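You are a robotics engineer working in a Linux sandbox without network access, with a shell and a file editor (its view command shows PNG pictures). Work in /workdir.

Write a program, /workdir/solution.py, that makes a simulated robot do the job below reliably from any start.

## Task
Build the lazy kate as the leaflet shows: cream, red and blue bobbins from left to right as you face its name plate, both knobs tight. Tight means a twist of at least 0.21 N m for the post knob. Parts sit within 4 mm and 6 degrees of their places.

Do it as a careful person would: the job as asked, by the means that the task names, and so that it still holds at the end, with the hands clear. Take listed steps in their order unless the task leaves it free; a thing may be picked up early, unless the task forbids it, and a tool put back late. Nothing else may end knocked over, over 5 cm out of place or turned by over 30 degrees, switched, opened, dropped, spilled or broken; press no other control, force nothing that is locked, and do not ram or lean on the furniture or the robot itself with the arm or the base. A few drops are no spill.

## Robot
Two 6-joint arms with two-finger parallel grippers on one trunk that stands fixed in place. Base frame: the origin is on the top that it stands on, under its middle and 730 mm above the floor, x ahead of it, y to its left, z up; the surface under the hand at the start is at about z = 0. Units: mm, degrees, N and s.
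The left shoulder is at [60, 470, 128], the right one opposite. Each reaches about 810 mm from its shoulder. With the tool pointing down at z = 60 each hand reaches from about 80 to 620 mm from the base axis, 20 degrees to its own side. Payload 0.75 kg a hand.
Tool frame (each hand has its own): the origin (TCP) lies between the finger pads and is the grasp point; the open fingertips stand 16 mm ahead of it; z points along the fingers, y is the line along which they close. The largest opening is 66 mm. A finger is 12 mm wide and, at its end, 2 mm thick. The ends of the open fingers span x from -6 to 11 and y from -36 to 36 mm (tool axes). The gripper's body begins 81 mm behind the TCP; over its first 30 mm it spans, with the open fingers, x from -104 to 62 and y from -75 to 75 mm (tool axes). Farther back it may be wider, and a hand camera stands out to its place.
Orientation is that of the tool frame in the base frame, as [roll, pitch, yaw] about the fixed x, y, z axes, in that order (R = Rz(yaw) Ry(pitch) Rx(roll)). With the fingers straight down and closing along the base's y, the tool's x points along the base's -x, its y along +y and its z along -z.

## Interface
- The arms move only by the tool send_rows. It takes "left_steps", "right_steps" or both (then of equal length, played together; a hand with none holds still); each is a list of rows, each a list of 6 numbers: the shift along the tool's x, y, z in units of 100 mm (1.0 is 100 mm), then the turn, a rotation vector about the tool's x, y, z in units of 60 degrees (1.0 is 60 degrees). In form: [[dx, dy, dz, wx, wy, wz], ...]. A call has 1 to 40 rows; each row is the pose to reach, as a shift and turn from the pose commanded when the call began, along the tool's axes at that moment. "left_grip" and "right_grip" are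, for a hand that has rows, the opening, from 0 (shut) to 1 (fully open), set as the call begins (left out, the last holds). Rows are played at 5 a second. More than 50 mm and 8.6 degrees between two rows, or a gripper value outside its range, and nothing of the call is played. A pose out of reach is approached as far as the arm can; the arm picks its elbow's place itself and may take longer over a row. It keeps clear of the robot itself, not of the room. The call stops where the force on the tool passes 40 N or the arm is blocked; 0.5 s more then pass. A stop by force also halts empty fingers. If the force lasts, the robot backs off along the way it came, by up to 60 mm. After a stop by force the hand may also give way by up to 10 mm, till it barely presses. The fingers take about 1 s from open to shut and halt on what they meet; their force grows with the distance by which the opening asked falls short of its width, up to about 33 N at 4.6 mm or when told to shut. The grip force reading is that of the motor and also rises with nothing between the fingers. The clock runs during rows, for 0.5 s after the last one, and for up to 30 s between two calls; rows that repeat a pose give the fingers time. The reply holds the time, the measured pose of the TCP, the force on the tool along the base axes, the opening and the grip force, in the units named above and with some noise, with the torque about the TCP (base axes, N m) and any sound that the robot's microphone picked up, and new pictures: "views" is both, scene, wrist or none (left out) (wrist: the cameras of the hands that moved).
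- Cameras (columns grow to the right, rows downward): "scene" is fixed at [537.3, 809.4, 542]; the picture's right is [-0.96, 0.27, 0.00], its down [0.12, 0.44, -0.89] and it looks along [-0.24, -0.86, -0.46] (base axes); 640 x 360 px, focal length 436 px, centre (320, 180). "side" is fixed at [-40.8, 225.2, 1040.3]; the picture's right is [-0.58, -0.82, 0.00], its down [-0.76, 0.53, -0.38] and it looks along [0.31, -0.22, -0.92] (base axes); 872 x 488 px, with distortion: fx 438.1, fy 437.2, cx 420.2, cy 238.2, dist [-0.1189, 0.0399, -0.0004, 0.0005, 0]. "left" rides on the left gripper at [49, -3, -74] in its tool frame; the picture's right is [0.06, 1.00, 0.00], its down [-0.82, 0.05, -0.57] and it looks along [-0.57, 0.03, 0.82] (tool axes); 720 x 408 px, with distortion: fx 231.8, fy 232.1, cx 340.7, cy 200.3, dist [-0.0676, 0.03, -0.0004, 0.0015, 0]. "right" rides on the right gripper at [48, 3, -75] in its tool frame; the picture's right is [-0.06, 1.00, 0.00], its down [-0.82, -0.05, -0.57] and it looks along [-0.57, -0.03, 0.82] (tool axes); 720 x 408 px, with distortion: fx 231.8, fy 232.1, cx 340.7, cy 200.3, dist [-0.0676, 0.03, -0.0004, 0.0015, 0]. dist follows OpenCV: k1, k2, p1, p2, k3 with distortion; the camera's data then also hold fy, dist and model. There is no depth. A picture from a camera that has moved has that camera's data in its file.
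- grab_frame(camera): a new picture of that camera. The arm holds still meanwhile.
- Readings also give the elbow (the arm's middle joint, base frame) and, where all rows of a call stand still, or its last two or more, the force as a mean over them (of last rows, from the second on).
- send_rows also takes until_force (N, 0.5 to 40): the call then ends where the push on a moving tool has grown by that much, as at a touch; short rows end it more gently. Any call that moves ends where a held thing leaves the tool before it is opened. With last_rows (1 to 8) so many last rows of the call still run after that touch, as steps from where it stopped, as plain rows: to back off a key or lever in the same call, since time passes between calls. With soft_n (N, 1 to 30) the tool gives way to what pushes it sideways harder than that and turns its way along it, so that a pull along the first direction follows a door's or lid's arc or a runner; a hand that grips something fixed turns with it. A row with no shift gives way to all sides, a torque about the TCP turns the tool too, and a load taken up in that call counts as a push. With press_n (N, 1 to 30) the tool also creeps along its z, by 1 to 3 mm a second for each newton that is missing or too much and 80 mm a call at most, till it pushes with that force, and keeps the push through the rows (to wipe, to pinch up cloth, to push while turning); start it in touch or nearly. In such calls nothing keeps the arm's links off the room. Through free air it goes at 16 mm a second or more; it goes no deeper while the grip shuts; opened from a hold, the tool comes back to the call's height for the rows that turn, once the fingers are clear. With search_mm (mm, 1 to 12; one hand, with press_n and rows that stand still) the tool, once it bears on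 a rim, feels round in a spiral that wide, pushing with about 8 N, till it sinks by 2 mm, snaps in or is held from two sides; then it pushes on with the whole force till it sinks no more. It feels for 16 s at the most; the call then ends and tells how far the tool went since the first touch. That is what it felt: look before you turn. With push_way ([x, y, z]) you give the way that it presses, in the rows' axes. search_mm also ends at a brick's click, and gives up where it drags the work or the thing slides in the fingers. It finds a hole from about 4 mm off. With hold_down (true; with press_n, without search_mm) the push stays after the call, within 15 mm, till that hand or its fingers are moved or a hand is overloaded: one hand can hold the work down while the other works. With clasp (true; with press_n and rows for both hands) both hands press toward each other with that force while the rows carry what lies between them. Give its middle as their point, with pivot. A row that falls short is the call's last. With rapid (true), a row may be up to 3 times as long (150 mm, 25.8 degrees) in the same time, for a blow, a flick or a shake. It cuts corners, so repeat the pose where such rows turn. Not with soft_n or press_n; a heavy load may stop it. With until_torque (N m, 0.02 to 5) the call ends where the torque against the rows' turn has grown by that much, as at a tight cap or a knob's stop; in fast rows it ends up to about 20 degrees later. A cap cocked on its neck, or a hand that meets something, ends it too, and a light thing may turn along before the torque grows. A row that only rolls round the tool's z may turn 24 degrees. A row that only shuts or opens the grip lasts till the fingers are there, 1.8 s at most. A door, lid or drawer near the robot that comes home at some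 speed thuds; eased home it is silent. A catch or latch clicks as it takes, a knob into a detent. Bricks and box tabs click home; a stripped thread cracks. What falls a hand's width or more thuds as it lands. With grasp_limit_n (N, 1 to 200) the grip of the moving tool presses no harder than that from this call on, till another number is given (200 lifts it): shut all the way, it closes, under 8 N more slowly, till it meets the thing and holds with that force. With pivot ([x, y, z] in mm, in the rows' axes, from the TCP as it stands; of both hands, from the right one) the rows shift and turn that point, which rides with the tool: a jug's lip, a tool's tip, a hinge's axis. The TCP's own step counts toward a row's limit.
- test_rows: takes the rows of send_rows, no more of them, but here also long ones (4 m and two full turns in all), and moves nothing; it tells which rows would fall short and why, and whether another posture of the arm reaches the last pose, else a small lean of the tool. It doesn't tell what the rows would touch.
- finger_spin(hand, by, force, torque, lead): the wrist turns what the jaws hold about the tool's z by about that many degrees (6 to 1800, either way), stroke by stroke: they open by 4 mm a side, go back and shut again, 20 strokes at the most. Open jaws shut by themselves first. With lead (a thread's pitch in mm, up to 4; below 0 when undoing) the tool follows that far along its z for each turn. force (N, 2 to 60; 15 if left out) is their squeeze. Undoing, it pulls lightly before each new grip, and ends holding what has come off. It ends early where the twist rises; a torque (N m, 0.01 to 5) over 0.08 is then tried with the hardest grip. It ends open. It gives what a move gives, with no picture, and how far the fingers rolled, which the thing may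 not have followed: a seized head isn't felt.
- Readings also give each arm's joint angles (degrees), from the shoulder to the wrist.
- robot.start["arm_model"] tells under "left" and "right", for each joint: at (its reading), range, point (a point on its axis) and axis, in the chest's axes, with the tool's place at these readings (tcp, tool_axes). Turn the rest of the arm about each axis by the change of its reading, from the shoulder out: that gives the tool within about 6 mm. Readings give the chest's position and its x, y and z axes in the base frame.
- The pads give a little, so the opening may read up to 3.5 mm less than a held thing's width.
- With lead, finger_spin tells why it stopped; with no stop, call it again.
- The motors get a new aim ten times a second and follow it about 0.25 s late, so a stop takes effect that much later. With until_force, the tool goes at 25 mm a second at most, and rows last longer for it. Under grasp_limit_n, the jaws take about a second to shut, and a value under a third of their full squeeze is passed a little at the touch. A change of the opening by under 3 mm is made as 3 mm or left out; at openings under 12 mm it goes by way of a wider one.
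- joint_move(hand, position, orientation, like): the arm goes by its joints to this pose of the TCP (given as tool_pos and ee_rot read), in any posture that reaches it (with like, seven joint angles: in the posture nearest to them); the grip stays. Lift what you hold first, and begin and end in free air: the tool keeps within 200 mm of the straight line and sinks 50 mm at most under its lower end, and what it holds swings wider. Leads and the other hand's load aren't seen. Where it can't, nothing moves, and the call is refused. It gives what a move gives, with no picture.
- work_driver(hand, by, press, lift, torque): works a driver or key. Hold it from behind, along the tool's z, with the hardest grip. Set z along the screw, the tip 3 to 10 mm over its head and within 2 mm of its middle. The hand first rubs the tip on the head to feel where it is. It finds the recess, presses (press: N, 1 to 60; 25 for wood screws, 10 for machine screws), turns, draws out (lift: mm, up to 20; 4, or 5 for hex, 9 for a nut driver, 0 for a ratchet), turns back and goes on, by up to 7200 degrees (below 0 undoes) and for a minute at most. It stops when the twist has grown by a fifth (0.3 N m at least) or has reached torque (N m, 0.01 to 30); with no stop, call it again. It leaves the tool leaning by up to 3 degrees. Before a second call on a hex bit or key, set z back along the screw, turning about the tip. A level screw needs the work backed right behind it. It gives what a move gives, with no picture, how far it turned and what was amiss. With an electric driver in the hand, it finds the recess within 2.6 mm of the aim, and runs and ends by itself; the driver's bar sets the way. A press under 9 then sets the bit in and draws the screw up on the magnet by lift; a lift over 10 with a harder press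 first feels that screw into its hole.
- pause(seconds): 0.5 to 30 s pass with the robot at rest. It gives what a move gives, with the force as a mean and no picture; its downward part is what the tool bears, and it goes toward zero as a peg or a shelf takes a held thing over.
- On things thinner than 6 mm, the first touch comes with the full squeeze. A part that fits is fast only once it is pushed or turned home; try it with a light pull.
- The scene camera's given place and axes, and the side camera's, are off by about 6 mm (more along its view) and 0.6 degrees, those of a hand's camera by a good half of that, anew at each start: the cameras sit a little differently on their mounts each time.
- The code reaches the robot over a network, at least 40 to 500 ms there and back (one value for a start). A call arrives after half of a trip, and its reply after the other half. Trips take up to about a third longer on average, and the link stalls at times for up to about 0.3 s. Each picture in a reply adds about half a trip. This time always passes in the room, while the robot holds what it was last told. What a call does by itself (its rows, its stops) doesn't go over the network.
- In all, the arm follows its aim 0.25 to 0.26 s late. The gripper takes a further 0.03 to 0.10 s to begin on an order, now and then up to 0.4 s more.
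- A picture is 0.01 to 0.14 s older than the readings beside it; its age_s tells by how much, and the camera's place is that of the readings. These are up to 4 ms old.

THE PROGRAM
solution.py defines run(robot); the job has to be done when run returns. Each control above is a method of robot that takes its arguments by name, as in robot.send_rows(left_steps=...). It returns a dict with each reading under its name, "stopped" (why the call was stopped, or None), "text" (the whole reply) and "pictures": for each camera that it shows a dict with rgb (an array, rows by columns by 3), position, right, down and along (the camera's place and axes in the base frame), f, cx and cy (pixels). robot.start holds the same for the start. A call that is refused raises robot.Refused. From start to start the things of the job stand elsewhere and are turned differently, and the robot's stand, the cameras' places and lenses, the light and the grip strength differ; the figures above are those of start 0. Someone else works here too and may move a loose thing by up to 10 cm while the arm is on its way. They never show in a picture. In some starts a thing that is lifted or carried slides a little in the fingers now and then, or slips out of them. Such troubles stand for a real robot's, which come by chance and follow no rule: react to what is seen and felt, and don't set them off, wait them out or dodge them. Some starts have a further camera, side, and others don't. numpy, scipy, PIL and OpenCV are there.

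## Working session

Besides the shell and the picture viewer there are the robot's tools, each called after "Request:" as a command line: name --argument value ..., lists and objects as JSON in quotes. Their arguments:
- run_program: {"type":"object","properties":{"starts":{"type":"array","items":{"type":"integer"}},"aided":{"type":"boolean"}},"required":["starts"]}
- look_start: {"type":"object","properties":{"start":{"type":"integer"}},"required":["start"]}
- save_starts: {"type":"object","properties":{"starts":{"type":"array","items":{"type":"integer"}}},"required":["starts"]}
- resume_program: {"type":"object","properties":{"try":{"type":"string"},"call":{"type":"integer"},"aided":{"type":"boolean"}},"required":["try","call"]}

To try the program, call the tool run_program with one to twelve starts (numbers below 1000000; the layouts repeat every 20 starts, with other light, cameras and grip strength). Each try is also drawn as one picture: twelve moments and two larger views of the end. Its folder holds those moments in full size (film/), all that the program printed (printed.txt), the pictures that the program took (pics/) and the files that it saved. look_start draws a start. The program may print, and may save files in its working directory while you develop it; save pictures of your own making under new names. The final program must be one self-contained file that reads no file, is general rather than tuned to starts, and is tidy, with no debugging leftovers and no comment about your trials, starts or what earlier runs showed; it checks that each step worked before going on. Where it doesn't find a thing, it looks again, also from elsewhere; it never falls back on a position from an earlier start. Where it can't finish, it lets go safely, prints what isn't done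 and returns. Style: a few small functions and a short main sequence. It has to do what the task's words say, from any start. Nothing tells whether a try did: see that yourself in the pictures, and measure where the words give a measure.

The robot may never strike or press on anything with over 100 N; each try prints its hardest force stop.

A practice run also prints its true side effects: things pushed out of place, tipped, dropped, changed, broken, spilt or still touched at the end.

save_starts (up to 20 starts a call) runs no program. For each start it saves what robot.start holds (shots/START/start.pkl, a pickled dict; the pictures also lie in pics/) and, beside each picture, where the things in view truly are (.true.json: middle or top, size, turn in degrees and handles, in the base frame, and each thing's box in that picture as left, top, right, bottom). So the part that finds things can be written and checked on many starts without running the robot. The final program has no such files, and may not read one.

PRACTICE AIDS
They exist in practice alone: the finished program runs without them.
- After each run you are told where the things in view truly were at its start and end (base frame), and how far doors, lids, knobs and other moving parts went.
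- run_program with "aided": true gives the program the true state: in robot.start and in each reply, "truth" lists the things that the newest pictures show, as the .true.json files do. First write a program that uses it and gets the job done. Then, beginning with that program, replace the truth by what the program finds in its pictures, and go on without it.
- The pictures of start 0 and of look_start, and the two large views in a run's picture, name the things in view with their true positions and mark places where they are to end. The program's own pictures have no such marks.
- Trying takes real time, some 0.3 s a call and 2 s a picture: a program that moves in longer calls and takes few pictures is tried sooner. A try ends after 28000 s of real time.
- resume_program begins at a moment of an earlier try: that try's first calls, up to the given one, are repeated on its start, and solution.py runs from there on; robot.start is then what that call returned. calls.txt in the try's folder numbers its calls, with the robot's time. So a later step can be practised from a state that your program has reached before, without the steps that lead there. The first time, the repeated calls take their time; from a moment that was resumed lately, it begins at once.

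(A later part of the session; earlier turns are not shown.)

```bash
cd /workdir/dev; cat src/40_vision.py src/45_finding.py
```

```text
# ---------------------------------------------------------------- seeing

# Middle and spread of log(R/G), log(B/G) and log(G), measured from the board's green.
COLOURS = {
    'green': ((0, 0, -0.05), (0.06, 0.07, 0.35)), 'table': ((0.25, -0.16, 0.7), (0.05, 0.05, 0.25)),
    'wood': ((0.36, -0.31, 0.35), (0.08, 0.11, 0.5)), 'brown': ((0.47, -0.17, -0.25), (0.08, 0.08, 0.35)),
    'black': ((0.19, 0.03, -0.4), (0.05, 0.08, 0.5)), 'steel': ((0.21, -0.08, 0.05), (0.1, 0.12, 0.55)),
    'cream': ((0.23, -0.09, 0.27), (0.04, 0.05, 0.22)), 'red': ((1.05, -0.3, -0.85), (0.25, 0.25, 0.5)),
    'blue': ((-0.2, 0.4, -0.5), (0.2, 0.17, 0.45)), 'brass': ((0.33, -0.55, 0.2), (0.13, 0.3, 0.6)),
    'shining brown': ((0.36, -0.04, 0.25), (0.04, 0.045, 0.25))}
LINEAR = ((np.arange(256) / 255) ** 2.2).astype(np.float32)


def tones(rgb):
    logs = np.log(cv2.GaussianBlur(rgb.astype(np.float32), (0, 0), 0.7) + 4)
    return np.dstack([logs[..., 0] - logs[..., 1], logs[..., 2] - logs[..., 1], logs[..., 1]])


def board_green(pictures):
    """The tone of the board in one camera: the greenest large cluster of middling brightness."""
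    t = np.vstack([tones(picture['rgb'])[:150:3, ::3].reshape(-1, 3) for picture in pictures])
    t = t[(t[:, 0] < 0.1) & (t[:, 1] < 0.1) & (t[:, 2] > 3.8) & (t[:, 2] < 5.2)]
    if len(t) < 200:
        raise Trouble('the kit board is not in sight')
    return np.median(t[t[:, 0] < np.percentile(t[:, 0], 10) + 0.06], axis=0)


def likeness(tone, colour):
    shades = [np.float32(COLOURS[name]) for name in (colour, 'shining ' + colour) if name in COLOURS]
    return np.max([np.exp(-0.25 * (((tone - middle) / spread) ** 2).sum(-1)) for middle, spread in shades], axis=0)


def sample(image, pixels):
    flat = np.float32(pixels).reshape(-1, 2)
    padded = np.resize(flat, (len(flat) // 256 + 1, 256, 2))
    values = cv2.remap(image, padded, None, cv2.INTER_LINEAR, borderMode=cv2.BORDER_REPLICATE)
    return values.reshape((-1,) + image.shape[2:])[:len(flat)].reshape(pixels.shape[:-1] + image.shape[2:])


class View:
    """A picture of a hand camera with the pose that the camera truly had."""

    SLACK_SPREAD = np.array([0.4] * 3 + [0.06] * 3)

    def __init__(self, arm, q, picture, in_sight, lenience=0.0):
        """in_sight: the robot's own solids; lenience: how far an edge counts where its colour is wrong."""
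        self.arm, self.q, self.opening, self.in_sight, self.lenience = arm, q, arm.opening, in_sight, lenience
        self.rgb = picture['rgb']
        axes = Rotation.from_matrix(np.c_[picture['right'], picture['down'], picture['along']]).as_matrix()
        self.mount = inv(forward(arm.root, q)) @ pose(picture['position'], axes)
        self.focal = np.array([picture['f'], picture.get('fy', picture['f'])])
        self.centre = np.array([picture['cx'], picture['cy']]) - 0.5
        self.dist = np.array(picture.get('dist', np.zeros(5)), float)
        self.light = cv2.GaussianBlur(LINEAR[self.rgb], (0, 0), 0.6)
        self.tone = tones(self.rgb) - arm.green
        self.slack = np.zeros(6)
        self.update()

    def update(self):
        self.tool = nudge(self.arm.tool(self.q), self.slack)
        self.T = self.tool @ self.mount @ pose(self.arm.error[11:14], turn(self.arm.error[14:]))
        self.eye, self.into, self.heading = self.T[:3, 3], inv(self.T), heading_of(self.T[:3, 2])
        self.fingers = [(solid, self.tool @ pose(Y * side * self.opening / 2)) for side in (-1, 1) for solid in FINGERS[side]]

    def project(self, points):
        local = apply(self.into, points)
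        x, y = np.moveaxis(np.clip(local[..., :2] / np.maximum(local[..., 2:], 1e-3), -3, 3), -1, 0)
        k1, k2, p1, p2, k3 = self.dist
        r2 = x * x + y * y
        grow = 1 + r2 * (k1 + r2 * (k2 + r2 * k3))
        bent = x * grow + 2 * p1 * x * y + p2 * (r2 + 2 * x * x), y * grow + p1 * (r2 + 2 * y * y) + 2 * p2 * x * y
        return np.stack(bent, -1) * self.focal + self.centre

    def frames(self, points, border=4):
        pixels = self.project(points)
        inside = (pixels > border).all(-1) & (pixels < np.array(self.rgb.shape[1::-1]) - border).all(-1)
        return inside & (apply(self.into, points)[..., 2] > 10)

    def sees(self, points, things, own_fingers=False):
        """Which points are in the picture and hidden by nothing known."""
        seen = self.frames(points)
        for placed, slack in ((self.fingers, 0.4 if own_fingers else -1.2), (self.in_sight, -2), (solids_of(things), 0.4)):
            seen[seen] = ~hidden(self.eye, points[seen], placed, slack)
        return seen

    def outline(self, thing, things, own_fingers=False):
        """Indices of the thing's edge rows that show as outlines or holes, a few pixels apart."""
        edges = thing.edges
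        toward = apply(inv(thing.T), self.eye) - edges[:, :3]
        toward /= norm(toward, axis=1)[:, None]
        first, second = (toward * edges[:, 6:9]).sum(1), (toward * edges[:, 9:12]).sum(1)
        mouth = (edges[:, 6:9] == edges[:, 9:12]).all(1)
        rows = np.flatnonzero(((first * second < 0) | (mouth & (first > 0.4))) & (thing.colours != ''))
        cells = (self.project(apply(thing.T, edges[rows, :3])) / 3).round() @ [1, 4096]
        rows = rows[np.unique(cells, return_index=True)[1]]
        return rows[self.sees(apply(thing.T, edges[rows, :3]), things, own_fingers)]

    def match(self, thing, rows, reach):
        """Search across these edges.  Gives points, pixels per mm across, offsets and trust."""
        points = apply(thing.T, thing.edges[rows, :3])
        pixels = self.project(points)
        slopes = np.stack([self.project(points + 0.1 * axis) - pixels for axis in (X, Y, Z)], -1) / 0.1
        along = np.einsum('nij,nj->ni', slopes, thing.edges[rows, 3:6] @ thing.T[:3, :3].T)
        along /= norm(along, axis=1)[:, None] + 1e-9
        across = along[:, ::-1] * [1, -1]
        inward = np.einsum('ni,nij,nj->n', across, slopes, thing.edges[rows, 12:] @ thing.T[:3, :3].T)
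        across *= np.where(inward > 0, -1, 1)[:, None]
        steps = np.arange(-reach - 2.5, reach + 2.6, 0.5)
        lines = pixels[:, None] + steps[:, None] * across[:, None]
        light = sum(sample(self.light, lines + k * along[:, None]) for k in (-1, 0, 1)) / 3
        tone, own = sample(self.tone, lines), np.zeros(lines.shape[:2])
        for colour in set(thing.colours[rows]):
            own[thing.colours[rows] == colour] = likeness(tone[thing.colours[rows] == colour], colour)
        step = norm(light[:, 4:] - light[:, :-4], axis=2)[:, 2:-2]
        left, top, right = step[:, :-2], step[:, 1:-1], step[:, 2:]
        contrast = top / (norm(light[:, 7:-3] + light[:, 3:-7], axis=2) + 0.02)
        inside, outside = np.maximum(own[:, 1:-9], self.lenience), own[:, 9:-1]
        trust = ((top >= left) & (top > right)) * np.minimum(contrast / 0.15, 1) ** 2 * inside * (1 - 0.7 * outside)
        best = (trust * np.exp(-0.5 * (steps[5:-5] / reach) ** 2)).argmax(1)
        pick = np.arange(len(rows)), best
        peak = 0.25 * (left - right)[pick] / np.minimum((left - 2 * top + right)[pick], -1e-9)
        return points, np.einsum('ni,nij->nj', across, slopes), steps[5:-5][best] + np.clip(peak, -0.5, 0.5), trust[pick]


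def twist(points, slopes, about):
    """Pixels across each edge per mm and degree of a nudge about a point."""
    return np.c_[slopes, np.cross(points - about, slopes) * RAD]


def error_slopes(view, points, slopes, on_hand):
    """Pixels across each edge per unit of the arm's calibration."""
    arm, axes = view.arm, view.T[:3, :3]
    camera = twist(points, slopes, view.eye)
    joints = [twist(points, slopes, link[:3, 3])[:, 3:] @ (link[:3, :3] @ axis) for link, axis in zip(arm.links(view.q), JOINT_AXES)]
    body = np.c_[np.transpose(joints), twist(points, slopes, arm.root[:3, 3])[:, :5]] * (not on_hand)
    return -np.c_[body, camera[:, :3] @ axes, camera[:, 3:] @ axes]


def adjust(views, things, spreads, reaches, guides=(), arms=()):
    """Fit poses to the edges in the views.

    spreads maps each thing to be fitted to how far it may be off (a nudge, or a matrix of six nudges);
    guides are fixed things that steady the views; arms are calibrated along; all things may hide edges.
    """
    starts = {thing: thing.T for thing in spreads}
    items = list(spreads) + list(arms) + list(views)
    spread = [np.array(s, float) for s in spreads.values()] + [Arm.ERROR_SPREAD] * len(arms) + [View.SLACK_SPREAD] * len(views)
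    ends = np.cumsum([len(s) for s in spread])
    slot = {item: slice(end - len(s), end) for item, s, end in zip(items, spread, ends)}
    stiffness = block_diag(*(np.diag(s ** -2) if s.ndim == 1 else inv(s @ s.T) for s in spread))
    for reach in reaches:
        blocks = []
        for view in views:
            tips = [Thing('finger', [solid], T=T) for solid, T in view.fingers[::2]] if view.arm in arms else []
            for thing in list(spreads) + list(guides) + tips:
                rows = view.outline(thing, things, thing in tips)
                if thing in tips:
                    rows = rows[thing.edges[rows, 2] > -12]
                if not len(rows):
                    continue
                points, slopes, offsets, trust = view.match(thing, rows, reach)
                A = np.zeros((len(rows), ends[-1]))
                if thing in spreads:
                    A[:, slot[thing]] = twist(points, slopes, thing.T[:3, 3])
                if thing not in tips:
                    A[:, slot[view]] = -twist(points, slopes, view.tool[:3, 3])
                if view.arm in arms:
                    A[:, slot[view.arm]] = error_slopes(view, points, slopes, thing in tips)
                blocks.append((A, offsets, trust))
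        if not blocks:
            return
        A, offsets, trust = (np.concatenate(column) for column in zip(*blocks))
        now = np.concatenate([gap(thing.T, starts[thing]) for thing in spreads] + [a.error for a in arms] + [v.slack for v in views])
        change = np.zeros(len(now))
        for width in (0.7, 0.5, 0.35, 0.3):
            weights = trust / (1 + ((offsets - A @ change) / (width * reach)) ** 2) ** 2 * (3 / reach) ** 2
            change = np.linalg.solve((A.T * weights) @ A + stiffness, A.T @ (weights * offsets) - stiffness @ now)
        for thing in spreads:
            thing.T = nudge(thing.T, change[slot[thing]])
        for arm in arms:
            arm.error = arm.error + change[slot[arm]]
        for view in views:
            view.slack = view.slack + change[slot[view]]
            view.update()


def support(views, thing, things):
    """The share of the thing's outline that the views confirm, and how much outline they show."""
    found = [view.match(thing, rows, 2)[2:] for view in views if len(rows := view.outline(thing, things))]
    if not found:
        return 0.0, 0
    offsets, trust = (np.concatenate(column) for column in zip(*found))
    return float(np.mean(np.exp(-offsets ** 2 / 1.5) * np.minimum(trust / 0.3, 1))), len(offsets)


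# The table as a grid, seen from above.
CELL = 4.0
GRID = np.stack(np.meshgrid(np.arange(20, 600, CELL), np.arange(-620, 621, CELL), indexing='ij'), -1)


def colour_map(views, height, things, colour, against=()):
    """For each cell at this height, how much the views that see it show one colour and not the others."""
    points = np.c_[GRID.reshape(-1, 2), np.full(GRID[..., 0].size, height)]
    total, count = np.zeros(len(points)), np.zeros(len(points))
    for view in views:
        near = np.flatnonzero(norm(points[:, :2] - view.eye[:2], axis=1) < 1.6 * (view.eye[2] - height) + 60)
        near = near[view.sees(points[near], things)]
        tone = sample(view.tone, view.project(points[near]))
        total[near] += likeness(tone, colour) - sum(likeness(tone, other) for other in against)
        count[near] += 1
    return (total / (count + 0.7)).reshape(GRID.shape[:2])


def best_rectangle(score, half_size, headings):
    """The pose of the rectangle that covers the most score, with the least of it round about."""
    reach = int(norm(np.add(half_size, 24)) / CELL) + 1
    offsets = np.stack(np.mgrid[-reach:reach + 1, -reach:reach + 1], -1) * CELL
    found = []
    for heading in headings:
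        beyond = (np.abs(offsets @ turn(Z * heading)[:2, :2]) - half_size).max(-1)
        inside, around = beyond <= 0, (beyond > 6) & (beyond < 24)
        kernel = inside / inside.sum() - around / around.sum()
        sums = cv2.filter2D(np.float32(score), -1, np.float32(kernel), borderType=cv2.BORDER_REPLICATE)
        found.append((sums.max(), heading, tuple(GRID.reshape(-1, 2)[sums.argmax()])))
    _, heading, (x, y) = max(found)
    return pose((x, y, 0), turn(Z * heading))


def on_table(shift, heading):
    """The spread of a thing that stands flat."""
    return [shift, shift, 1e-3, 1e-3, 1e-3, heading]


def calibrate(views, arms, board, base):
    """Find the board and the base, and with them the errors of both arms and their cameras."""
    board.T = best_rectangle(colour_map(views, BOARD_TOP, [], 'green', ['table']), (165, 440), range(-30, 31, 2))
    base.T = board.T @ BASE_ON_BOARD
    both = [board, base]
    adjust(views, both, {board: on_table(20, 3)}, (45, 35, 25, 18, 12, 8), arms=arms)
    base.T = best_rectangle(colour_map(views, BASE_TOP, [], 'wood', ['green', 'table']), (55, 155), range(-45, 46, 3))
    adjust(views, both, {board: on_table(20, 3), base: on_table(20, 5)}, (12, 8, 6, 4, 3, 2, 2), arms=arms)
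    return min(support(views, thing, both)[0] for thing in both)


# ---------------------------------------------------------------- finding the parts

SURE = 0.45     # the support at which a part counts as seen


def nearest_views(views, place, things, count=5):
    clear = [view for view in views if view.sees(place[None], things)[0]]
    return sorted(clear, key=lambda view: norm(view.eye - place))[:count]


def try_pose(views, part, T, others, spread=(10, 10, 3, 10, 10, 15), reaches=(14, 9, 6, 4, 3, 2)):
    """Fit the part from a guess.  Gives how well the views bear it out, and the fitted pose."""
    part.T = T
    adjust(views, others + [part], {part: spread}, reaches)
    share, count = support(views, part, others + [part])
    return share * min(count / 30, 1), part.T


def laid(part, R, place, board, base):
    """The pose of a part that lies turned by R on whatever is at that place."""
    under = [top for thing, top in ((base, BASE_TOP), (board, BOARD_TOP))
             if thing.solids[0].distance(apply(inv(thing.T), (*place[:2], top))) < 1]
    return pose((*place[:2], max(under, default=0) - (part.corners @ R[2]).min()), R)


def level(part):
    """The way of lying flat that is nearest to the part's pose."""
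    longest = np.ptp(part.corners, axis=0).argmax()
    ways = [turn(Z * heading) @ R for R in part.rests for heading in range(0, 360, 6)]
    return max(ways, key=lambda R: abs(R[:, longest] @ part.T[:3, longest]))


def try_lying(views, part, R, place, others, reaches):
    """Fit a part that lies loose; a fit that floats or sinks into something counts for less."""
    share, T = try_pose(views, part, laid(part, R, place, *others[:2]), others, (10, 10, 2, 6, 6, 15), reaches)
    air = Obstacles(solids_of(others)).clearance(part.placed(), 25)
    return share / (1 + (air / 7) ** 2) * (1 + 0.05 * np.abs(T[2, :3]).max() ** 8), T


def best_pose(views, part, R, place, others):
    """The best fit near a place, among the ways in which the part may lie there."""
    near = nearest_views(views, place, others)
    share, T = try_lying(near, part, R, place, others, (14, 9, 6, 4, 3, 2))
    fits = [(share, T)]
    if share > 0.08:
        R = turn(Z * gap(T, pose(R=R))[5]) @ R
        fits += [try_lying(near, part, R @ turn(lean), T[:3, 3], others, (7, 5, 3, 2)) for lean in [0 * X, *part.leans]]
    return max(fits, key=lambda fit: fit[0])


def candidates(views, part, others):
    """Fits of the part to its stands or else to the patches of its colour, the best first."""
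    for at in STANDS.get(part.name, ()):
        T = others[0].T @ pose(at)
        if all(norm(thing.T[:3, 3] - T[:3, 3]) > 15 for thing in others):
            fit = try_pose(nearest_views(views, T[:3, 3], others), part, T, others, (2, 2, 0.5, 1, 1, 2), (6, 4, 3, 2))
            if fit[0] > SURE:
                return [fit]
    fits = []
    for R in part.rests:
        corners = part.corners @ R.T
        half_size, height = np.maximum(np.abs(corners[:, :2]).max(0), CELL), -corners[:, 2].min()
        headings = [0] if np.ptp(half_size) < 1 else range(0, 180, 4 if half_size.max() > 60 else 15)
        for floor, count in ((BOARD_TOP - 2, 4), (BASE_TOP, 1)):
            score = colour_map(views, floor + height + min(height, 5), others, part.colour)
            for _ in range(count):
                T = best_rectangle(score, half_size, headings)
                score[(np.abs((GRID - T[:2, 3]) @ T[:2, :2]) < half_size + 6).all(-1)] = np.median(score)
                fits.append(best_pose(views, part, T[:3, :3] @ R, T[:3, 3] + Z * (floor + height), others))
                if fits[-1][0] > 0.9:
                    return fits[-1:]
    return sorted(fits, key=lambda fit: -fit[0])
```

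```bash
cd /workdir/dev; cat src/50_bench.py src/60_plan.py
```

```text
# ---------------------------------------------------------------- the bench

# Tool poses of the left hand (place, heading, tilt); the right hand's are their mirror images.
PARKED = (230, 400, 290), 0, 0
SURVEY = [((220, 440, 255), 60, -25), ((230, 130, 270), 50, -25), ((240, 110, 250), 90, -20), ((320, 200, 245), -10, 30),
          ((380, 170, 250), -20, -5), ((220, 130, 245), -90, -10), ((430, 390, 245), -100, -25), ((230, 450, 250), -90, 15)]


def posture(arm, place, heading, tilt):
    return arm.joints(pose(np.multiply(place, (1, arm.outward, 1)), pointing(heading * arm.outward, tilt)))


def strain(q):
    """How awkward a posture is: 0 well inside the joints' ranges."""
    room = np.minimum(q - JOINT_LOW, JOINT_HIGH - q)
    return np.sum(np.maximum(1 - room / [30, 20, 25, 60, 18, 60], 0) ** 2) * 3 + abs(q[3]) / 150 + abs(q[5]) / 400


def ways_out(arm, q):
    """Postures above and behind one."""
    T = arm.tool(q)
    lifted = [arm.joints(shifted(T @ pose(-Z * back), Z * up)) for up in (30, 75, 135, 210) for back in (0, 50)]
    return lifted + [p - [0, lean, 0, 0, 0, 0] for p in (q, lifted[3]) for lean in (12, 25)]


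def shortest_path(nodes, free):
    """The nodes after the first on the shortest free way to the second, or None."""
    queue, reached = [(0, 0, [0])], set()
    while queue:
        _, length, path = heapq.heappop(queue)
        last = nodes[path[-1]]
        if path[-1] in reached or (length and not free(nodes[path[-2]], last)):
            continue
        if path[-1] == 1:
            return [nodes[k] for k in path[1:]]
        reached.add(path[-1])
        for k, node in enumerate(nodes):
            further = length + norm(node - last) + 5
            heapq.heappush(queue, (further + norm(nodes[1] - node), further, path + [k]))


class Bench:
    """What is known of the table, and how the arms look and travel over it."""

    def __init__(self, robot):
        self.robot = robot
        self.arms = [Arm(robot, side) for side in ('left', 'right')]
        self.board, self.base, self.easel, self.room = make_board(), make_base(), make_easel(), make_room()
        self.parts, self.views = [], []

    def other(self, arm):
        return self.arms[1 - self.arms.index(arm)]

    def things(self, *without):
        return [self.board, self.base, self.easel, self.room] + [part for part in self.parts if part not in without]

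    def seat(self, part, y):
        """Where the part is to end, that far to the left of the base's middle."""
        return self.base.T @ pose((0, y, part.seat))

    def mates(self, part, y):
        """The fitted rods or posts that the part goes onto."""
        return [each for each in self.parts if each.fitted and each.name == part.onto
                and norm((each.T - self.seat(part, y))[:2, 3]) < part.corners[:, 1].max()]

    def robot_solids(self, arm):
        """The parts of the robot that stand in the way of this arm's hand."""
        return self.other(arm).solids() + [(solid, each.true_root()) for each in self.arms for solid in ARM_FOOT]

    def obstacles(self, arm, *without):
        return solids_of(self.things(arm.load, *without)) + self.robot_solids(arm)

    def look(self, arm, lenience=0.25):
        picture = self.robot.grab_frame(camera=arm.side)['pictures'][arm.side]
        return View(arm, arm.q, picture, self.robot_solids(arm) + arm.solids()[-2:], lenience)

    def route(self, arm, goal, opening):
        """Postures to pass through on a free way to the goal, as far from everything as can be had."""
        obstacles = Obstacles(self.obstacles(arm))

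        def room(q):
            load = arm.load.placed(arm.tool(q) @ arm.grip) if arm.load else []
            return obstacles.clearance(arm.solids(q, opening) + load, 20) if arm.allows(q, -7) else -99

        def roomy(q):
            return room(q) > min(margin, *(r - 1 + 0.15 * norm(arm.tool(q)[:3, 3] - p) for r, p in ends))

        def free(a, b):
            steps = int(max(np.abs(b - a).max() / 4, norm(gap(arm.tool(a), arm.tool(b))[:3]) / min(margin + 2, 12))) + 2
            postures = np.linspace(a, b, steps)
            return all(map(roomy, np.vstack([postures[2::5], postures])))

        ends = [(room(q), arm.tool(q)[:3, 3]) for q in (arm.q, goal)]
        stops = [*ways_out(arm, arm.q), *ways_out(arm, goal), posture(arm, *PARKED), posture(arm, (300, 200, 380), -30, 20)]
        for margin in (19, 10, 4):
            if path := shortest_path([arm.q, goal, *filter(roomy, stops)], free):
                return path
        raise Trouble('no free way for the %s arm' % arm.side)

    def travel(self, arm, goal, opening=None):
        widest = arm.opening if opening is None else max(opening, arm.opening)
        for stop in self.route(arm, goal, widest):
            if np.abs(stop - arm.q).max() > 2:
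                arm.follow(np.linspace(arm.q, stop, 9)[1:], opening=opening)
        if opening is not None and abs(arm.opening - opening) > 3:
            arm.set_opening(opening)

    def park(self, arm):
        self.travel(arm, posture(arm, *PARKED), MAX_OPENING)

    def park_both(self):
        for arm in sorted(self.arms, key=lambda arm: arm.opening, reverse=True):
            self.park(arm)

    def viewpoints(self, arm, place, subject=(), keep_clear=(), unlike=(), slopes=(25, 45, 70), nearest=150):
        """Postures from which the arm's camera sees a place, the best first.

        Nearness counts, and a line of sight across the headings in `unlike`.
        """
        ranked = []
        for reach, slope, heading in itertools.product(nearest + np.array([0, 40, 90, 160, 250]), slopes, range(0, 360, 15)):
            ray, R = pointing(heading, 90 - slope)[:, 2], pointing(heading, 76 - slope)
            q = arm.joints(pose(place - ray * reach - R @ CAMERA, R))
            if arm.allows(q, 3):
                across = sum(min(abs(np.sin((heading - other) * RAD)), 0.8) for other in unlike)
                ranked.append((reach / 100 + strain(q) - 4 * across, q, place - ray * reach))
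        obstacles = Obstacles(self.obstacles(arm) + list(keep_clear))
        points = place + 7 * np.array([X, -X, Y, -Y, Z])
        screens = self.obstacles(arm, *subject)
        for _, q, eye in sorted(ranked, key=lambda entry: entry[0]):
            if not hidden(eye, points, screens).any() and obstacles.clearance(arm.solids(q, MAX_OPENING), 20) > 18:
                yield q

    def look_at(self, arm, place, lenience=0.0, **how):
        """Bring the camera to see a place; None where it cannot."""
        for q in itertools.islice(self.viewpoints(arm, place, **how), 3):
            try:
                self.travel(arm, q, MAX_OPENING)
            except Trouble:
                continue
            return self.look(arm, lenience)

    def survey(self):
        """Picture the whole table with both hands."""
        self.views = []
        for arm in self.arms:
            arm.follow(np.linspace(arm.q, posture(arm, *PARKED), 9)[1:], opening=MAX_OPENING)
        for arm in self.arms:
            shots = []
            for spot in SURVEY + [PARKED]:
                arm.follow(np.linspace(arm.q, posture(arm, *spot), 9)[1:])
                if spot is not PARKED:
                    shots.append((arm.q, self.robot.grab_frame(camera=arm.side)['pictures'][arm.side]))
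            arm.green = board_green([picture for _, picture in shots])
            self.views += [View(arm, q, picture, self.robot_solids(arm) + arm.solids(q)[-2:]) for q, picture in shots]

    def calibrate(self):
        for _ in range(2):
            self.survey()
            if calibrate(self.views, self.arms, self.board, self.base) > SURE:
                self.easel.T = self.board.T
                return
        raise Trouble('the kit board and the base are not where the cameras can make them out')

    def look_round(self, place, subject=(), count=2, **how):
        """Views of a place from different sides."""
        views = []
        self.park_both()
        for arm in sorted(self.arms, key=lambda arm: norm(arm.root[:3, 3] - place)):
            while len(views) < count and (view := self.look_at(arm, place, subject=subject, unlike=[v.heading for v in views], **how)):
                views.append(view)
            self.park(arm)
        return views

    def closer_look(self, part):
        """Check a doubtful find from nearby, and tell how well it holds up."""
        part.views = self.look_round(part.T[:3, 3], [part], slopes=(50, 70))
        share, part.T = best_pose(part.views, part, level(part), part.T[:3, 3], self.things(part))
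        say('closer', part.name, share, part.T[:3, 3], part.T[2, 2])
        return share

    def find(self, part, views):
        """Search the views for a part, and add it to the known things."""
        self.parts = [each for each in self.parts if each is not part]
        fits = candidates(views, part, self.things())
        self.parts.append(part)
        for share, part.T in fits[:3]:
            part.views = views
            if share > SURE or (share > 0.2 and self.closer_look(part) > SURE):
                part.straighten()
                say('found', part.name, share, part.T[:3, 3], part.T[2, 2])
                return True
        self.parts.remove(part)
        return False

    def search(self, part):
        """Look for a part all over the table."""
        self.park_both()
        self.survey()
        if not self.find(part, self.views):
            raise Trouble('a %s is nowhere to be seen' % part.name)

    def find_again(self, part):
        """Look for a part that is no longer where it was: first round about there, then everywhere."""
        self.parts = [each for each in self.parts if each is not part]
        if not self.find(part, self.look_round(np.r_[part.T[:2, 3], 50], count=3, slopes=(55, 75), nearest=240)):
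            self.search(part)


# ---------------------------------------------------------------- choosing grasps

HOVER = 25.0    # how far above its mouth a part is first measured
LIFT = 45.0

# The pose of the part while the fingers shut or open, and how wide they stand round it.
Stance = namedtuple('Stance', 'cost T opening')
Plan = namedtuple('Plan', 'cost part arm grasp take leave')


def backed(T, share=1.0):
    """Where the open hand stands before it comes to a tool pose, and after it."""
    return shifted(T @ pose(-Z * 30 * share), Z * 35 * share)


class Site:
    """A place where one arm is to take or leave a part."""

    def __init__(self, bench, arm, part, options, top):
        """options are (cost, pose of the part); top is the height to which the part is lifted there."""
        self.arm, self.part, self.options, self.top = arm, part, options, top
        placed = bench.obstacles(arm, part)
        middle = min(T[2, 3] for _, T in options)
        low = [apply(T, solid.corners)[:, 2].max() < middle for solid, T in placed]
        self.floors = Obstacles([pair for pair, is_low in zip(placed, low) if is_low])
        self.walls = Obstacles([pair for pair, is_low in zip(placed, low) if not is_low])

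    def reachable(self, G):
        """The options that the arm reaches with this grasp, the easiest first."""
        found = []
        for cost, T in self.options:
            if (T @ G)[2, 2] < -0.2 and self.arm.allows(q := self.arm.joints(T @ G), 2):
                found.append((cost + strain(q), T))
        return sorted(found, key=lambda entry: entry[0])

    def room(self, tool, rise, opening):
        """The hand's least clearance on its ways in and out; fingertips may all but touch the floor."""
        least = 12.0
        for T in (tool, backed(tool, 0.4), backed(tool), shifted(tool, Z * rise / 2), shifted(tool, Z * rise)):
            q = self.arm.joints(T)
            solids = self.arm.solids(q, opening)
            if least < 2.5 or not self.arm.allows(q) or self.floors.clearance(solids[0:4:2], 1) < -0.8:
                return 0.0
            least = self.floors.clearance([solids[1], *solids[3:]], self.walls.clearance(solids, least))
        return least

    def best(self, G, reachable, bound):
        """The cheapest stance under the bound, or None."""
        best = None
        for cost, T in reachable:
            for extra, opening in ((0, min(self.part.width + 18, MAX_OPENING)), (1, self.part.width + 8)):
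                if cost + extra < bound and (room := self.room(T @ G, self.top - T[2, 3], opening)) >= 2.5:
                    total = cost + extra + ((12 - room) / 5) ** 2
                    if total < bound:
                        best, bound = Stance(total, T, opening), total
        return best


def best_plan(bench, part, goals, top, grasps):
    """The best way for either arm to bring the part to one of the goals, given as (cost, pose)."""
    tries, best = [], None
    for arm in bench.arms:
        sites = Site(bench, arm, part, part.as_gripped(), part.T[2, 3] + LIFT), Site(bench, arm, part, goals, top)
        for G, cost in grasps:
            if all(lists := [site.reachable(G) for site in sites]):
                tries.append((cost + lists[0][0][0] + lists[1][0][0], cost, arm, G, sites, lists))
    for _, cost, arm, G, sites, lists in sorted(tries, key=lambda entry: entry[0]):
        bound = (best.cost if best else 99) - cost
        take = sites[0].best(G, lists[0], bound - lists[1][0][0])
        leave = take and sites[1].best(G, lists[1], bound - take.cost)
        if leave:
            best = Plan(cost + take.cost + leave.cost, part, arm, G, take, leave)
    return best


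def seat_goals(part, seat):
    return [(drop / 25, shifted(T, Z * drop)) for T in part.alike(seat) for drop in part.drops]


def fitting_plan(bench, part, seat):
    return best_plan(bench, part, seat_goals(part, seat), part.entry + HOVER, part.grasps)


def leaving_stance(bench, arm, goals, top):
    """The best of the goals for the part in the hand as it is gripped now, or None."""
    site, G = Site(bench, arm, arm.load, goals, top), inv(arm.grip)
    return site.best(G, site.reachable(G), 99)


def free_spots(bench, part, R):
    """Poses for the part on bare parts of the board, the roomiest and most central first."""
    floors = bench.board.solids[:2] + bench.room.solids[:1]
    obstacles, spots = Obstacles([pair for pair in solids_of(bench.things(part)) if pair[0] not in floors]), []
    headings = (0,) if R is UPRIGHT else range(0, 360, 45)
    for x, y, heading in itertools.product((-130, -60, 0, 55, 120), range(-360, 361, 60), headings):
        T = bench.board.T @ pose((x, y, BOARD_TOP - (part.corners @ R[2]).min()), turn(Z * heading) @ R)
        if (room := obstacles.clearance(part.placed(T), 35)) > 10:
            spots.append((abs(T[1, 3]) / 20 + norm(T[:2, 3] - part.T[:2, 3]) / 30 - room, T))
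    return [T for _, T in sorted(spots, key=lambda spot: spot[0])]


def moving_plan(bench, part, spot):
    return best_plan(bench, part, [(0, T) for T in part.alike(spot)], spot[2, 3] + LIFT, part.grasps + part.turning_grasps)


def staging_plan(bench, part, seat):
    """A way to set the part down where and how it can be gripped better."""
    now, plans = part.T, []
    for R in (*part.rests, ON_SIDE):
        for spot in free_spots(bench, part, R)[:16]:
            if plan := moving_plan(bench, part, spot):
                part.T = spot
                onward = fitting_plan(bench, part, seat)
                if R is not part.rests[0] and not onward:
                    onward = moving_plan(bench, part, laid(part, part.rests[0], spot[:3, 3], bench.board, bench.base))
                part.T = now
                if onward:
                    plans.append((plan.cost + onward.cost, plan))
        if plans:
            return min(plans, key=lambda entry: entry[0])[1]
```

```bash
cd /workdir/dev; cat src/70_work.py m1.py logwrap.py build.py tr.sh rp.py resume.py
```

```text
# ---------------------------------------------------------------- taking and leaving

def carry(arm, T, pace=15.0, **options):
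    """Move the part in the hand straight to a pose."""
    arm.move(T @ inv(arm.grip), pace, **options)


def holds(arm, part):
    return -5.5 < arm.opening - part.width < 3


def check_hold(arm, part):
    if not holds(arm, part):
        raise Trouble('the %s is not in the %s hand' % (part.name, arm.side))


def confirm(bench, arm, part):
    """Refit a loose part with a picture from where the hand is.  Gives the correction."""
    before, others, view = part.T, bench.things(part), bench.look(arm)
    try_pose([view] + nearest_views(part.views, before[:3, 3], others, 3), part, before, others, (3, 3, 1, 3, 3, 3), (12, 8, 5, 3, 2))
    share, count = support([view], part, others + [part])
    say('confirm', part.name, share, count, gap(part.T, before))
    if share < 0.42 or count < 15:
        part.T = before
        raise Trouble('the %s is not where it was' % part.name)
    return part.T @ inv(before)


def pick_up(bench, plan):
    """Grip the part and lift it; False if it lies so differently that the plan no longer holds."""
    part, arm, stance = plan.part, plan.arm, plan.take
    bench.travel(arm, arm.joints(backed(stance.T @ plan.grasp)), stance.opening)
    source = confirm(bench, arm, part) @ stance.T
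    if norm(gap(source, stance.T)[:3]) > 5 or norm((source - stance.T)[:3, 2]) > 0.15:
        return False
    tool = source @ plan.grasp
    arm.move(backed(tool, 0.2), 12)
    arm.settle(backed(tool, 0.2), 1.5, 2)
    arm.move(tool, 5, touching=True)
    miss = gap(tool, arm.tool())
    arm.set_opening(0)
    say('grip', miss, arm.opening)
    check_hold(arm, part)
    arm.load, arm.grip = part, pose(apply(inv(arm.tool()), source[:3, 3]) * (1, 0, 1), plan.grasp[:3, :3].T)
    arm.move(shifted(arm.tool(), Z * LIFT), 7)
    check_hold(arm, part)
    return True


def let_go(arm, opening):
    arm.load = None
    arm.set_opening(opening)
    arm.move(backed(arm.tool()), 10)


def set_down(bench, arm, stance):
    part = arm.load
    bench.travel(arm, arm.joints(shifted(stance.T, Z * LIFT) @ inv(arm.grip)))
    measure(bench, arm, [bench.look(arm)])
    carry(arm, shifted(stance.T, Z * 8))
    carry(arm, shifted(stance.T, Z * -2), 4, touching=True)
    let_go(arm, stance.opening)
    part.T, part.views = stance.T, [bench.look(arm)]


def put_aside(bench, arm):
    """Set the part in the hand down on the board, if its grip allows that."""
    part = arm.load
    spots = [spot for R in part.rests for spot in free_spots(bench, part, R)[:16]]
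    goals = [(0, T) for spot in spots for T in part.alike(spot)]
    if goals and (stance := leaving_stance(bench, arm, goals, spots[0][2, 3] + LIFT)):
        set_down(bench, arm, stance)


def draw_nearer(bench, rail):
    """Draw a rail that lies too near the leaflet toward the robot with the open fingertips."""
    across = np.cross(rail.T[:3, 1], Z)
    across *= np.sign(across[0]) / norm(across)
    edge = max(apply(rail.T, rail.corners * (1, 0, 1)), key=lambda point: point[2] + 0.4 * point @ across)
    pull = across * max(apply(inv(bench.board.T), rail.T[:3, 3])[0] - 120, 20)
    for tilt, slide in itertools.product((30, 37, 44, 51), (0, 35, -35)):
        tip = edge + across * 6 - Z * 4 + rail.T[:3, 1] * slide
        start = pose(tip, pointing(heading_of(across), tilt)) @ pose((-9, 0, -16))
        for arm in sorted(bench.arms, key=lambda arm: norm(arm.root[:3, 3] - tip)):
            site = Site(bench, arm, rail, [(0, shifted(rail.T, Z * 3))], 0)
            if min(site.room(T, 0, MAX_OPENING) for T in (start, shifted(start, -pull))) > 3:
                bench.park(bench.other(arm))
                bench.travel(arm, arm.joints(backed(start)), MAX_OPENING)
                confirm(bench, arm, rail)
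                arm.move(shifted(start, Z * 8), 10)
                arm.move(shifted(start, Z * -4), 4, touching=True)
                say('press', gap(arm.tool(), start), tilt, slide)
                arm.move(shifted(start, Z * -4 - pull - across * 2), 4, touching=True)
                say('pulled', gap(arm.tool(), shifted(start, -pull)))
                arm.move(shifted(arm.tool(), Z * 15), 5)
                arm.move(backed(arm.tool()))
                rail.T = shifted(rail.T, -pull)
                return bench.find_again(rail)
    raise Trouble('no hand gets at the rail')


# ---------------------------------------------------------------- fitting

def measure(bench, arm, views, mates=()):
    """Fit the part in the hand, the base and the part's mates.  Gives how well the views agree."""
    part, tool, base = arm.load, arm.tool(), bench.base.T
    held, others = part.T, bench.things(part)
    pad = apply(tool, (4, 0, 10))
    spread = block_diag(tool[:3, :3], tool[:3, :3]) * (5, 1, 5, 1, 8, 1)
    spread[:3, 4] = np.cross(spread[3:, 4] * RAD, held[:3, 3] - pad)
    fits = []
    for drop, swing in itertools.product((0, 10), (0, 12, -12, 25, -25)):
        guess = pose(pad - Z * drop, turn(tool[:3, 1] * swing)) @ shifted(held, -pad)
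        share, T = try_pose(views, part, guess, others, spread, (14, 10, 7, 5, 3, 2))
        fits.append((share - 0.05 * bool(fits), T))
        if fits[0][0] > 0.6:
            break
    part.T = max(fits, key=lambda fit: fit[0])[1]
    spreads = {part: spread, bench.base: on_table(0.7, 0.2), **{mate: (0.8, 0.8, 0.5, 0.6, 0.6, 0.5) for mate in mates}}
    adjust(views, others + [part], spreads, (8, 5, 3, 2, 2))
    for each in bench.parts:
        if each.fitted and each not in mates:
            each.T = bench.base.T @ inv(base) @ each.T
    arm.hold(part)
    share = support(views, part, others + [part])[0]
    say('measure', share, len(fits), gap(part.T, held), 'base', gap(bench.base.T, base)[[0, 1, 5]], support(views, bench.base, others + [part])[0])
    return share


def lined_up(bench, part, y):
    """The seat as the mates truly stand, turned as nearly like the part as may be."""
    seat, mates = bench.seat(part, y), bench.mates(part, y)
    if mates:
        tops = np.array([apply(mate.T, Z * 77) for mate in mates])
        seat = pose((*tops.mean(0)[:2], seat[2, 3]), seat[:3, :3])
        if len(mates) > 1:
            seat[:3, :3] = turn(Z * (heading_of(tops[0] - tops[1]) + 90))
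    seat = min(part.alike(seat), key=lambda T: norm(gap(T, part.T)[3:]))
    return nudge(seat, np.r_[0, 0, 0, 0, 0, gap(part.T, seat)[5]]) if len(part.spins) > 4 else seat


def watch(bench, arm, y, stance, headings):
    """Bring the other hand's camera to see, from the side, where the part is to go in."""
    part, mates = arm.load, bench.mates(arm.load, y)
    down = stance.T @ inv(arm.grip)
    ways = [at_height(down, z) for z in np.linspace(down[2, 3], arm.tool()[2, 3], 4)] + [backed(down)]
    swept = [pair for T in ways for pair in arm.solids(arm.joints(T), MAX_OPENING)]
    mouth = np.r_[stance.T[:2, 3], part.entry + part.corners[:, 2].min() + 3]
    unlike = [heading_of(down[:3, 1]) - 90] * 2 + headings[-1:]
    return bench.look_at(bench.other(arm), mouth, 0.25, subject=[part, bench.base, *mates], keep_clear=swept, unlike=unlike, slopes=(15, 30, 45))


def line_up(bench, arm, y, stance, headings):
    """Bring the part in the hand to just above its mouth; False if it has slid or is not seen well."""
    part, helper, grip = arm.load, bench.other(arm), arm.grip
    side = watch(bench, arm, y, stance, headings)
    say('watch', side and side.eye, side and side.heading - heading_of(arm.tool()[:3, 1]) + 90)
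    headings += [side.heading] if side else []
    for moves in range(5):
        check_hold(arm, part)
        before = part.T
        share = measure(bench, arm, [bench.look(arm)] + ([bench.look(helper) if moves else side] if side else []), bench.mates(part, y))
        if share < 0.35 or norm(gap(arm.grip, grip)[3:]) > 6 or norm(gap(arm.grip, grip)[:3]) > 10:
            return False
        hover = at_height(lined_up(bench, part, y), part.entry + 4)
        if moves and norm(gap(part.T, before)[:3]) < 1.5 and norm(gap(hover, part.T)[:2]) < 0.6 + 0.2 * moves:
            break
        carry(arm, hover, 8)
        arm.settle(hover @ inv(arm.grip), 0.8)
    return True


def lower(bench, arm, y, stance):
    """Slide the part home from just above its mouth and let go; False if it sticks."""
    part = arm.load
    goal = lined_up(bench, part, y)
    carry(arm, at_height(goal, part.entry - 9), 3, touching=True)
    say('enter', gap(part.T, at_height(goal, part.entry - 9)))
    if part.T[2, 3] > part.entry - 4.5:
        return False
    height = stance.T[2, 3]
    bottom = pose((*bench.seat(part, y)[:2, 3], height - 3 * (height <= part.seat)), goal[:3, :3])
    carry(arm, bottom, 7, touching=True)
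    say('bottom', gap(part.T, bottom), height - part.seat)
    if part.T[2, 3] > height + (4 if height <= part.seat else 15):
        return False
    let_go(arm, stance.opening)
    return True


def twist_of(arm, reply):
    """The torque with which the thing in the hand resists a clockwise turn."""
    return -np.dot(reply[arm.side + '_wrist_torque'], arm.tool()[:3, 2])


def tighten(arm, slack):
    """Turn on in small steps until the twist is TIGHT over that of a free knob; False at the wrist's end."""
    passed = 0
    while arm.aim[5] < STROKE and passed < 2:
        twist = twist_of(arm, arm.roll(arm.aim[5] + (1 if passed else 4), 5)) - slack
        say('twist', arm.q[5], twist * 100)
        passed = passed + 1 if twist > TIGHT else 0
    return passed == 2


def screw_on(bench, arm, y, stance):
    """Start the knob on its stud and turn it down, stroke by stroke, until it is tight."""
    knob = arm.load
    goal = lined_up(bench, knob, y)
    carry(arm, at_height(goal, knob.entry - 10), 3, touching=True)
    say('on stud', gap(knob.T, goal)[:3])
    bench.park(bench.other(arm))
    arm.roll(STROKE, 12, until_torque=0.25)
    say('started', gap(knob.T, goal)[:3])
    if knob.T[2, 3] > knob.entry - 4.5:
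        return False
    arm.load, free = None, []
    for _ in range(14):
        arm.set_opening(stance.opening)
        arm.roll(-STROKE, 20)
        arm.settle(pose(goal[:3, 3] + Z * 13, pointing(heading_of(arm.tool()[:3, 1]) - 90, 0)), 1.2, 2)
        arm.set_opening(0)
        check_hold(arm, knob)
        reply = arm.roll(STROKE, 12, until_torque=0.15)
        say('stroke', arm.q[5], twist_of(arm, reply) * 100, arm.tool()[:3, 3] - goal[:3, 3])
        if not reply['stopped']:
            free.append(twist_of(arm, reply))
        elif tighten(arm, np.clip(np.median(free or [0.05]), 0, 0.15)):
            knob.T = goal
            let_go(arm, stance.opening)
            return True
    raise Trouble('a knob does not come tight')


def insert(bench, arm, y):
    """Put the part in the hand into or onto its place."""
    part, headings = arm.load, []
    for _ in range(5):
        bench.park(bench.other(arm))
        stance = leaving_stance(bench, arm, seat_goals(part, bench.seat(part, y)), part.entry + HOVER)
        if not stance:
            break
        bench.travel(arm, arm.joints(at_height(stance.T, part.entry + HOVER) @ inv(arm.grip)))
        if line_up(bench, arm, y, stance, headings) and (screw_on if part.name == 'knob' else lower)(bench, arm, y, stance):
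            return
        carry(arm, at_height(part.T, part.entry + HOVER), 7)
    raise Trouble('the %s does not go into its place' % part.name)


def is_seated(bench, part, y, views):
    """Whether the views show the part in its place."""
    seat = lined_up(bench, part, y)
    share, T = try_pose(views, part, seat, bench.things(part), (1, 1, 3, 1, 1, 1), (9, 6, 4, 3, 2))
    say('seated', share, gap(T, seat))
    part.fitted = share > SURE and norm(gap(T, seat)[:2]) < 3.5 and abs(gap(T, seat)[2]) < 3
    return part.fitted


# ---------------------------------------------------------------- the job

STROKE = 150    # the wrist turns from -STROKE to STROKE degrees
TIGHT = 0.34    # N m; well over the 0.21 that is asked for
STEPS = ([('rod', y) for y in ROD_HOLES] + [('whorl', y) for y in ROD_HOLES]
         + list(zip(('cream bobbin', 'red bobbin', 'blue bobbin'), ROD_HOLES))
         + [('post', y) for y in POST_HOLES] + [('rail', 0)] + [('knob', y) for y in POST_HOLES])


def take_stock(bench):
    """Find every part, and bring the rail within reach while there is still room for that."""
    rail = Rail()
    bobbins = [Bobbin(colour) for colour in ('red', 'blue', 'cream')]
    for part in [Post(), Post(), Rod(), Rod(), Rod(), *bobbins, rail, Whorl(), Whorl(), Whorl(), Knob(), Knob()]:
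        if not bench.find(part, bench.views):
            bench.search(part)
    for _ in range(3):
        if not fitting_plan(bench, rail, bench.seat(rail, 0)):
            draw_nearer(bench, rail)


def choose(bench, name, y):
    """A plan for a loose part of this name, and whether it leads to the seat or only to a better place."""
    parts = sorted((part for part in bench.parts if part.name == name and not part.fitted),
                   key=lambda part: norm((part.T - bench.seat(part, y))[:2, 3]))
    if plans := [plan for part in parts if (plan := fitting_plan(bench, part, bench.seat(part, y)))]:
        return min(plans, key=lambda plan: plan.cost), True
    for part in parts:
        if plan := staging_plan(bench, part, bench.seat(part, y)):
            return plan, False
    if name != 'rail':
        raise Trouble('a %s lies where no hand can grip it' % name)
    draw_nearer(bench, parts[0])
    return choose(bench, name, y)


def recover(bench, part, y):
    """Sort things out after a mishap with this part."""
    for arm in bench.arms:
        if arm.load and not holds(arm, part):
            arm.load = None
        if not arm.load and arm.opening < part.width + 5:
            let_go(arm, min(part.width + 12, MAX_OPENING))
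    for arm in bench.arms:
        if arm.load:
            if norm((part.T - bench.seat(part, y))[:2, 3]) < 15:
                carry(arm, at_height(part.T, part.entry + HOVER), 7)
            bench.park(bench.other(arm))
            return put_aside(bench, arm)
    place, seat = part.T, bench.seat(part, y)
    if norm((place - seat)[:2, 3]) > 15 or not is_seated(bench, part, y, bench.look_round(seat[:3, 3], [part, *bench.mates(part, y)], slopes=(25, 45))):
        part.T = place
        bench.find_again(part)


def fit(bench, name, y):
    """One step of the leaflet, tried again after mishaps."""
    part, troubled = None, False
    for _ in range(10):
        try:
            if troubled and part:
                recover(bench, part, y)
            troubled, arm = False, next((arm for arm in bench.arms if arm.load), None)
            if not arm:
                bench.park_both()
                if part and part.fitted:
                    return
                plan, direct = choose(bench, name, y)
                part, arm = plan.part, plan.arm
                say('PLAN', part.name, direct, plan.arm.side, plan.cost, part.T[:3, 3])
                if not pick_up(bench, plan):
                    continue
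                if not direct:
                    set_down(bench, arm, plan.leave)
                    continue
            insert(bench, arm, y)
            troubled = not is_seated(bench, part, y, [bench.look(each) for each in bench.arms])
        except Trouble as trouble:
            say('TROUBLE', trouble)
            troubled = True
    raise Trouble('the %s could not be fitted' % name)
ROBOT = []
def say(*a):
    t = ' '.join('%.2f' % x if isinstance(x, float) else str(np.round(x, 1)) if isinstance(x, np.ndarray) else str(x) for x in a)
    r = ROBOT[0]; r.trace.append('%d t%.0f %s' % (len(r.log) - 1, r.now(), t))
    if len(ROBOT) > 1: r.note(**{'state': state(ROBOT[1])})
def state(b):
    return dict(board=b.board.T, base=b.base.T, arms=[dict(error=a.error, green=a.green, sag=a.sag.copy(), way=a.way.copy(), aim=a.aim.copy(), grip=a.grip, load=b.parts.index(a.load) if a.load in b.parts else None) for a in b.arms],
                parts=[(p.name, p.T, p.fitted) for p in b.parts])
def main(robot):
    ROBOT.append(robot)
    bench = Bench(robot); ROBOT.append(bench)
    bench.calibrate()
    take_stock(bench)
    for name, y in STEPS:
        fit(bench, name, y)
    print('done')


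# ---------------------------------------------------------------- DEV
import pickle, time, traceback
np.set_printoptions(precision=2, suppress=True, linewidth=200)
class Log:
    def __init__(s, robot):
        s._r = robot; s.start = robot.start; s.Refused = robot.Refused; s.log = [('start', {}, s._strip(robot.start))]; s.trace = []
    def _strip(s, r):
        r = dict(r)
        if r.get('pictures'):
            r['pictures'] = {c: {k: v for k, v in p.items() if k != 'rgb'} for c, p in r['pictures'].items()}
        return r
    def now(s): return next(r['time'] for _, _, r in s.log[::-1] if 'time' in r)
    def __getattr__(s, n):
        f = getattr(s._r, n)
        def g(**kw):
            r = f(**kw); s.log.append((n, kw, s._strip(r))); return r
        return g
    def note(s, **kw): s.log[-1][2].setdefault('note', {}).update(kw)
    def save(s):
        pickle.dump(s.log, open('log.pkl', 'wb')); open('trace.txt', 'w').write('\n'.join(s.trace) + '\n')
def run(robot):
    robot = Log(robot)
    try: main(robot)
    except Exception: robot.trace.append(traceback.format_exc()[-1500:]); print(traceback.format_exc()[-200:])
    finally: robot.save()
import sys
from devlib import source
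upto = int(sys.argv[2]) if len(sys.argv) > 2 else 99
open('/workdir/solution.py', 'w').write(source(upto) + open('/workdir/dev/logwrap.py').read() + open('/workdir/dev/' + sys.argv[1]).read())
#!/bin/bash
# short trace: tr.sh RUN [from-call [to-call]]
awk -v a=${2:-0} -v b=${3:-99999} '($1+0>=a && $1+0<=b)' /workdir/runs/$1/trace.txt | sed 's/  */ /g; s/\[ /[/g; s/ \]/]/g; s/ t[0-9]* / /' | cut -c1-150
from devlib import *
exec(source(99))
def say(*a): print(*[round(x, 2) if isinstance(x, float) else x for x in a])
def make_part(n):
    return Bobbin(n.split()[0]) if 'bobbin' in n else dict(rod=Rod, whorl=Whorl, post=Post, rail=Rail, knob=Knob)[n]()
class Replay:
    def __init__(s, run):
        s.L = load(run); s.run = run
    def state(s, call, after=False):
        idx = range(call, len(s.L)) if after else range(call, -1, -1)
        return next(s.L[i][2]['note']['state'] for i in idx if 'state' in s.L[i][2].get('note', {}))
    def reading(s, call): return next(s.L[i][2] for i in range(call, -1, -1) if 'left_ee_rot' in s.L[i][2])
    def bench(s, call, after=False):
        b = Bench(Fake(s.L[0][2])); st = s.state(call, after)
        b.board.T = b.easel.T = st['board']; b.base.T = st['base']
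        for n, T, f in st['parts']:
            p = make_part(n); p.T, p.fitted = T, f; b.parts.append(p)
        for a, d in zip(b.arms, st['arms']):
            a.error, a.green, a.sag, a.way, a.aim, a.grip = d['error'], d['green'], d['sag'], d['way'], d['aim'], d['grip']
            a.load = b.parts[d['load']] if d['load'] is not None else None
            a.read(s.reading(call))
        return b
    def view(s, b, call):
        side, p = list(s.L[call][2]['pictures'].items())[0]
        for a in b.arms: a.read(s.reading(call))
        a = b.arms[side == 'right']
        return View(a, a.q, dict(p, rgb=rgb(p)), b.robot_solids(a) + a.solids()[-2:], 0.25 * (call > s.pics()[15]))
    def pics(s, lo=0, hi=9999): return [i for i, e in enumerate(s.L) if e[0] == 'grab_frame' and lo <= i <= hi]
    def survey(s, b): return [s.view(b, i) for i in s.pics()[:16]]
def shot(R, call, name=None, after=True, scale=2, size=(460, 400), plain=False):
    try: b = R.bench(call, after)
    except StopIteration: b = R.bench(call)
    v = R.view(b, call); loads = [a.load for a in b.arms if a.load]
    im = cv2.resize(v.rgb, None, fx=scale, fy=scale, interpolation=cv2.INTER_CUBIC) if plain else draw(v, [b.base] + b.parts, scale, b.things())
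    at = loads[0].T[:3, 3] if loads else v.tool[:3, 3] + v.tool[:3, 2] * 40
    if name is not None: at = np.array(name, float)
    im = crop(v, im, at, *size, scale).copy(); cv2.putText(im, '%s %d' % (R.run[:11], call), (4, 16), 0, 0.5, (255, 255, 0), 1)
    return im
if __name__ == '__main__':
    R = Replay(sys.argv[1]); plain = 'p' in sys.argv[2:]; full = 'f' in sys.argv[2:]; calls = []
    for a in sys.argv[2:]:
        if '-' in a: calls += R.pics(*map(int, a.split('-')))
        elif a.isdigit(): calls.append(int(a))
    sheet([shot(R, c, plain=plain, **(dict(scale=1, size=(720, 408)) if full else {})) for c in calls], min(2 if full else 3, len(calls)))
def why(b, arm, part, T, G, opening):
    """Names the closest obstacle for each key pose."""
    out = []
    named = [(t.name + str(i), pair) for t in b.things(part) for i, pair in enumerate(t.placed())] + [('robot', p) for p in b.robot_solids(arm)]
    tool = T @ G
    for P in (tool, backed(tool), shifted(tool, Z * 45)):
        q = arm.joints(P); S = arm.solids(q, opening)
        d = sorted((Obstacles([pair]).clearance([s], 15), n, k) for n, pair in named for k, s in enumerate(S))[:3]
        out.append(('' if arm.allows(q) else 'LIMIT %s ' % q.round()) + ' '.join('%s/%d:%.1f' % (n, k, c) for c, n, k in d if c < 15))
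    return ' | '.join(out)
# python3 resume.py RUN STATECALL tail.py  -> solution.py; prints the call to resume from
import sys, base64, zlib
from rp import *
run, call = sys.argv[1], int(sys.argv[2]); R = Replay(run); st = R.state(call)
start = {k: v for k, v in R.L[0][2].items() if k in ('arm_model', 'chest position')}
last = max(i for i in range(call + 1) if 'left_ee_rot' in R.L[i][2]); start.update({k: v for k, v in R.L[last][2].items() if k not in ('pictures', 'note')})
blob = base64.b64encode(zlib.compress(pickle.dumps((start, st)))).decode()
m = open('m1.py').read(); m = m[:m.index('def main')]
open('/workdir/solution.py', 'w').write(source() + open('logwrap.py').read() + m + '''
def restore(robot):
    import base64, zlib
    start, st = pickle.loads(zlib.decompress(base64.b64decode(%r)))
    robot.start = dict(start, **{k: v for k, v in robot.start.items() if k != 'pictures'}); robot.log[0] = ('start', {}, robot.start)
    b = Bench(robot); b.board.T = b.easel.T = st['board']; b.base.T = st['base']
    for n, T, f in st['parts']:
        p = Bobbin(n.split()[0]) if 'bobbin' in n else dict(rod=Rod, whorl=Whorl, post=Post, rail=Rail, knob=Knob)[n](); p.T, p.fitted = T, f; b.parts.append(p)
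    for a, d in zip(b.arms, st['arms']):
        a.error, a.green, a.sag, a.way, a.aim, a.grip = d['error'], d['green'], d['sag'], d['way'], d['aim'], d['grip']
        a.load = b.parts[d['load']] if d['load'] is not None else None
    ROBOT.extend([robot, b]); say('restored'); return b
def of(b, name): return sorted([p for p in b.parts if p.name == name], key=lambda p: -p.T[1, 3])
''' % blob + open(sys.argv[3]).read())
print('resume at', call)
```

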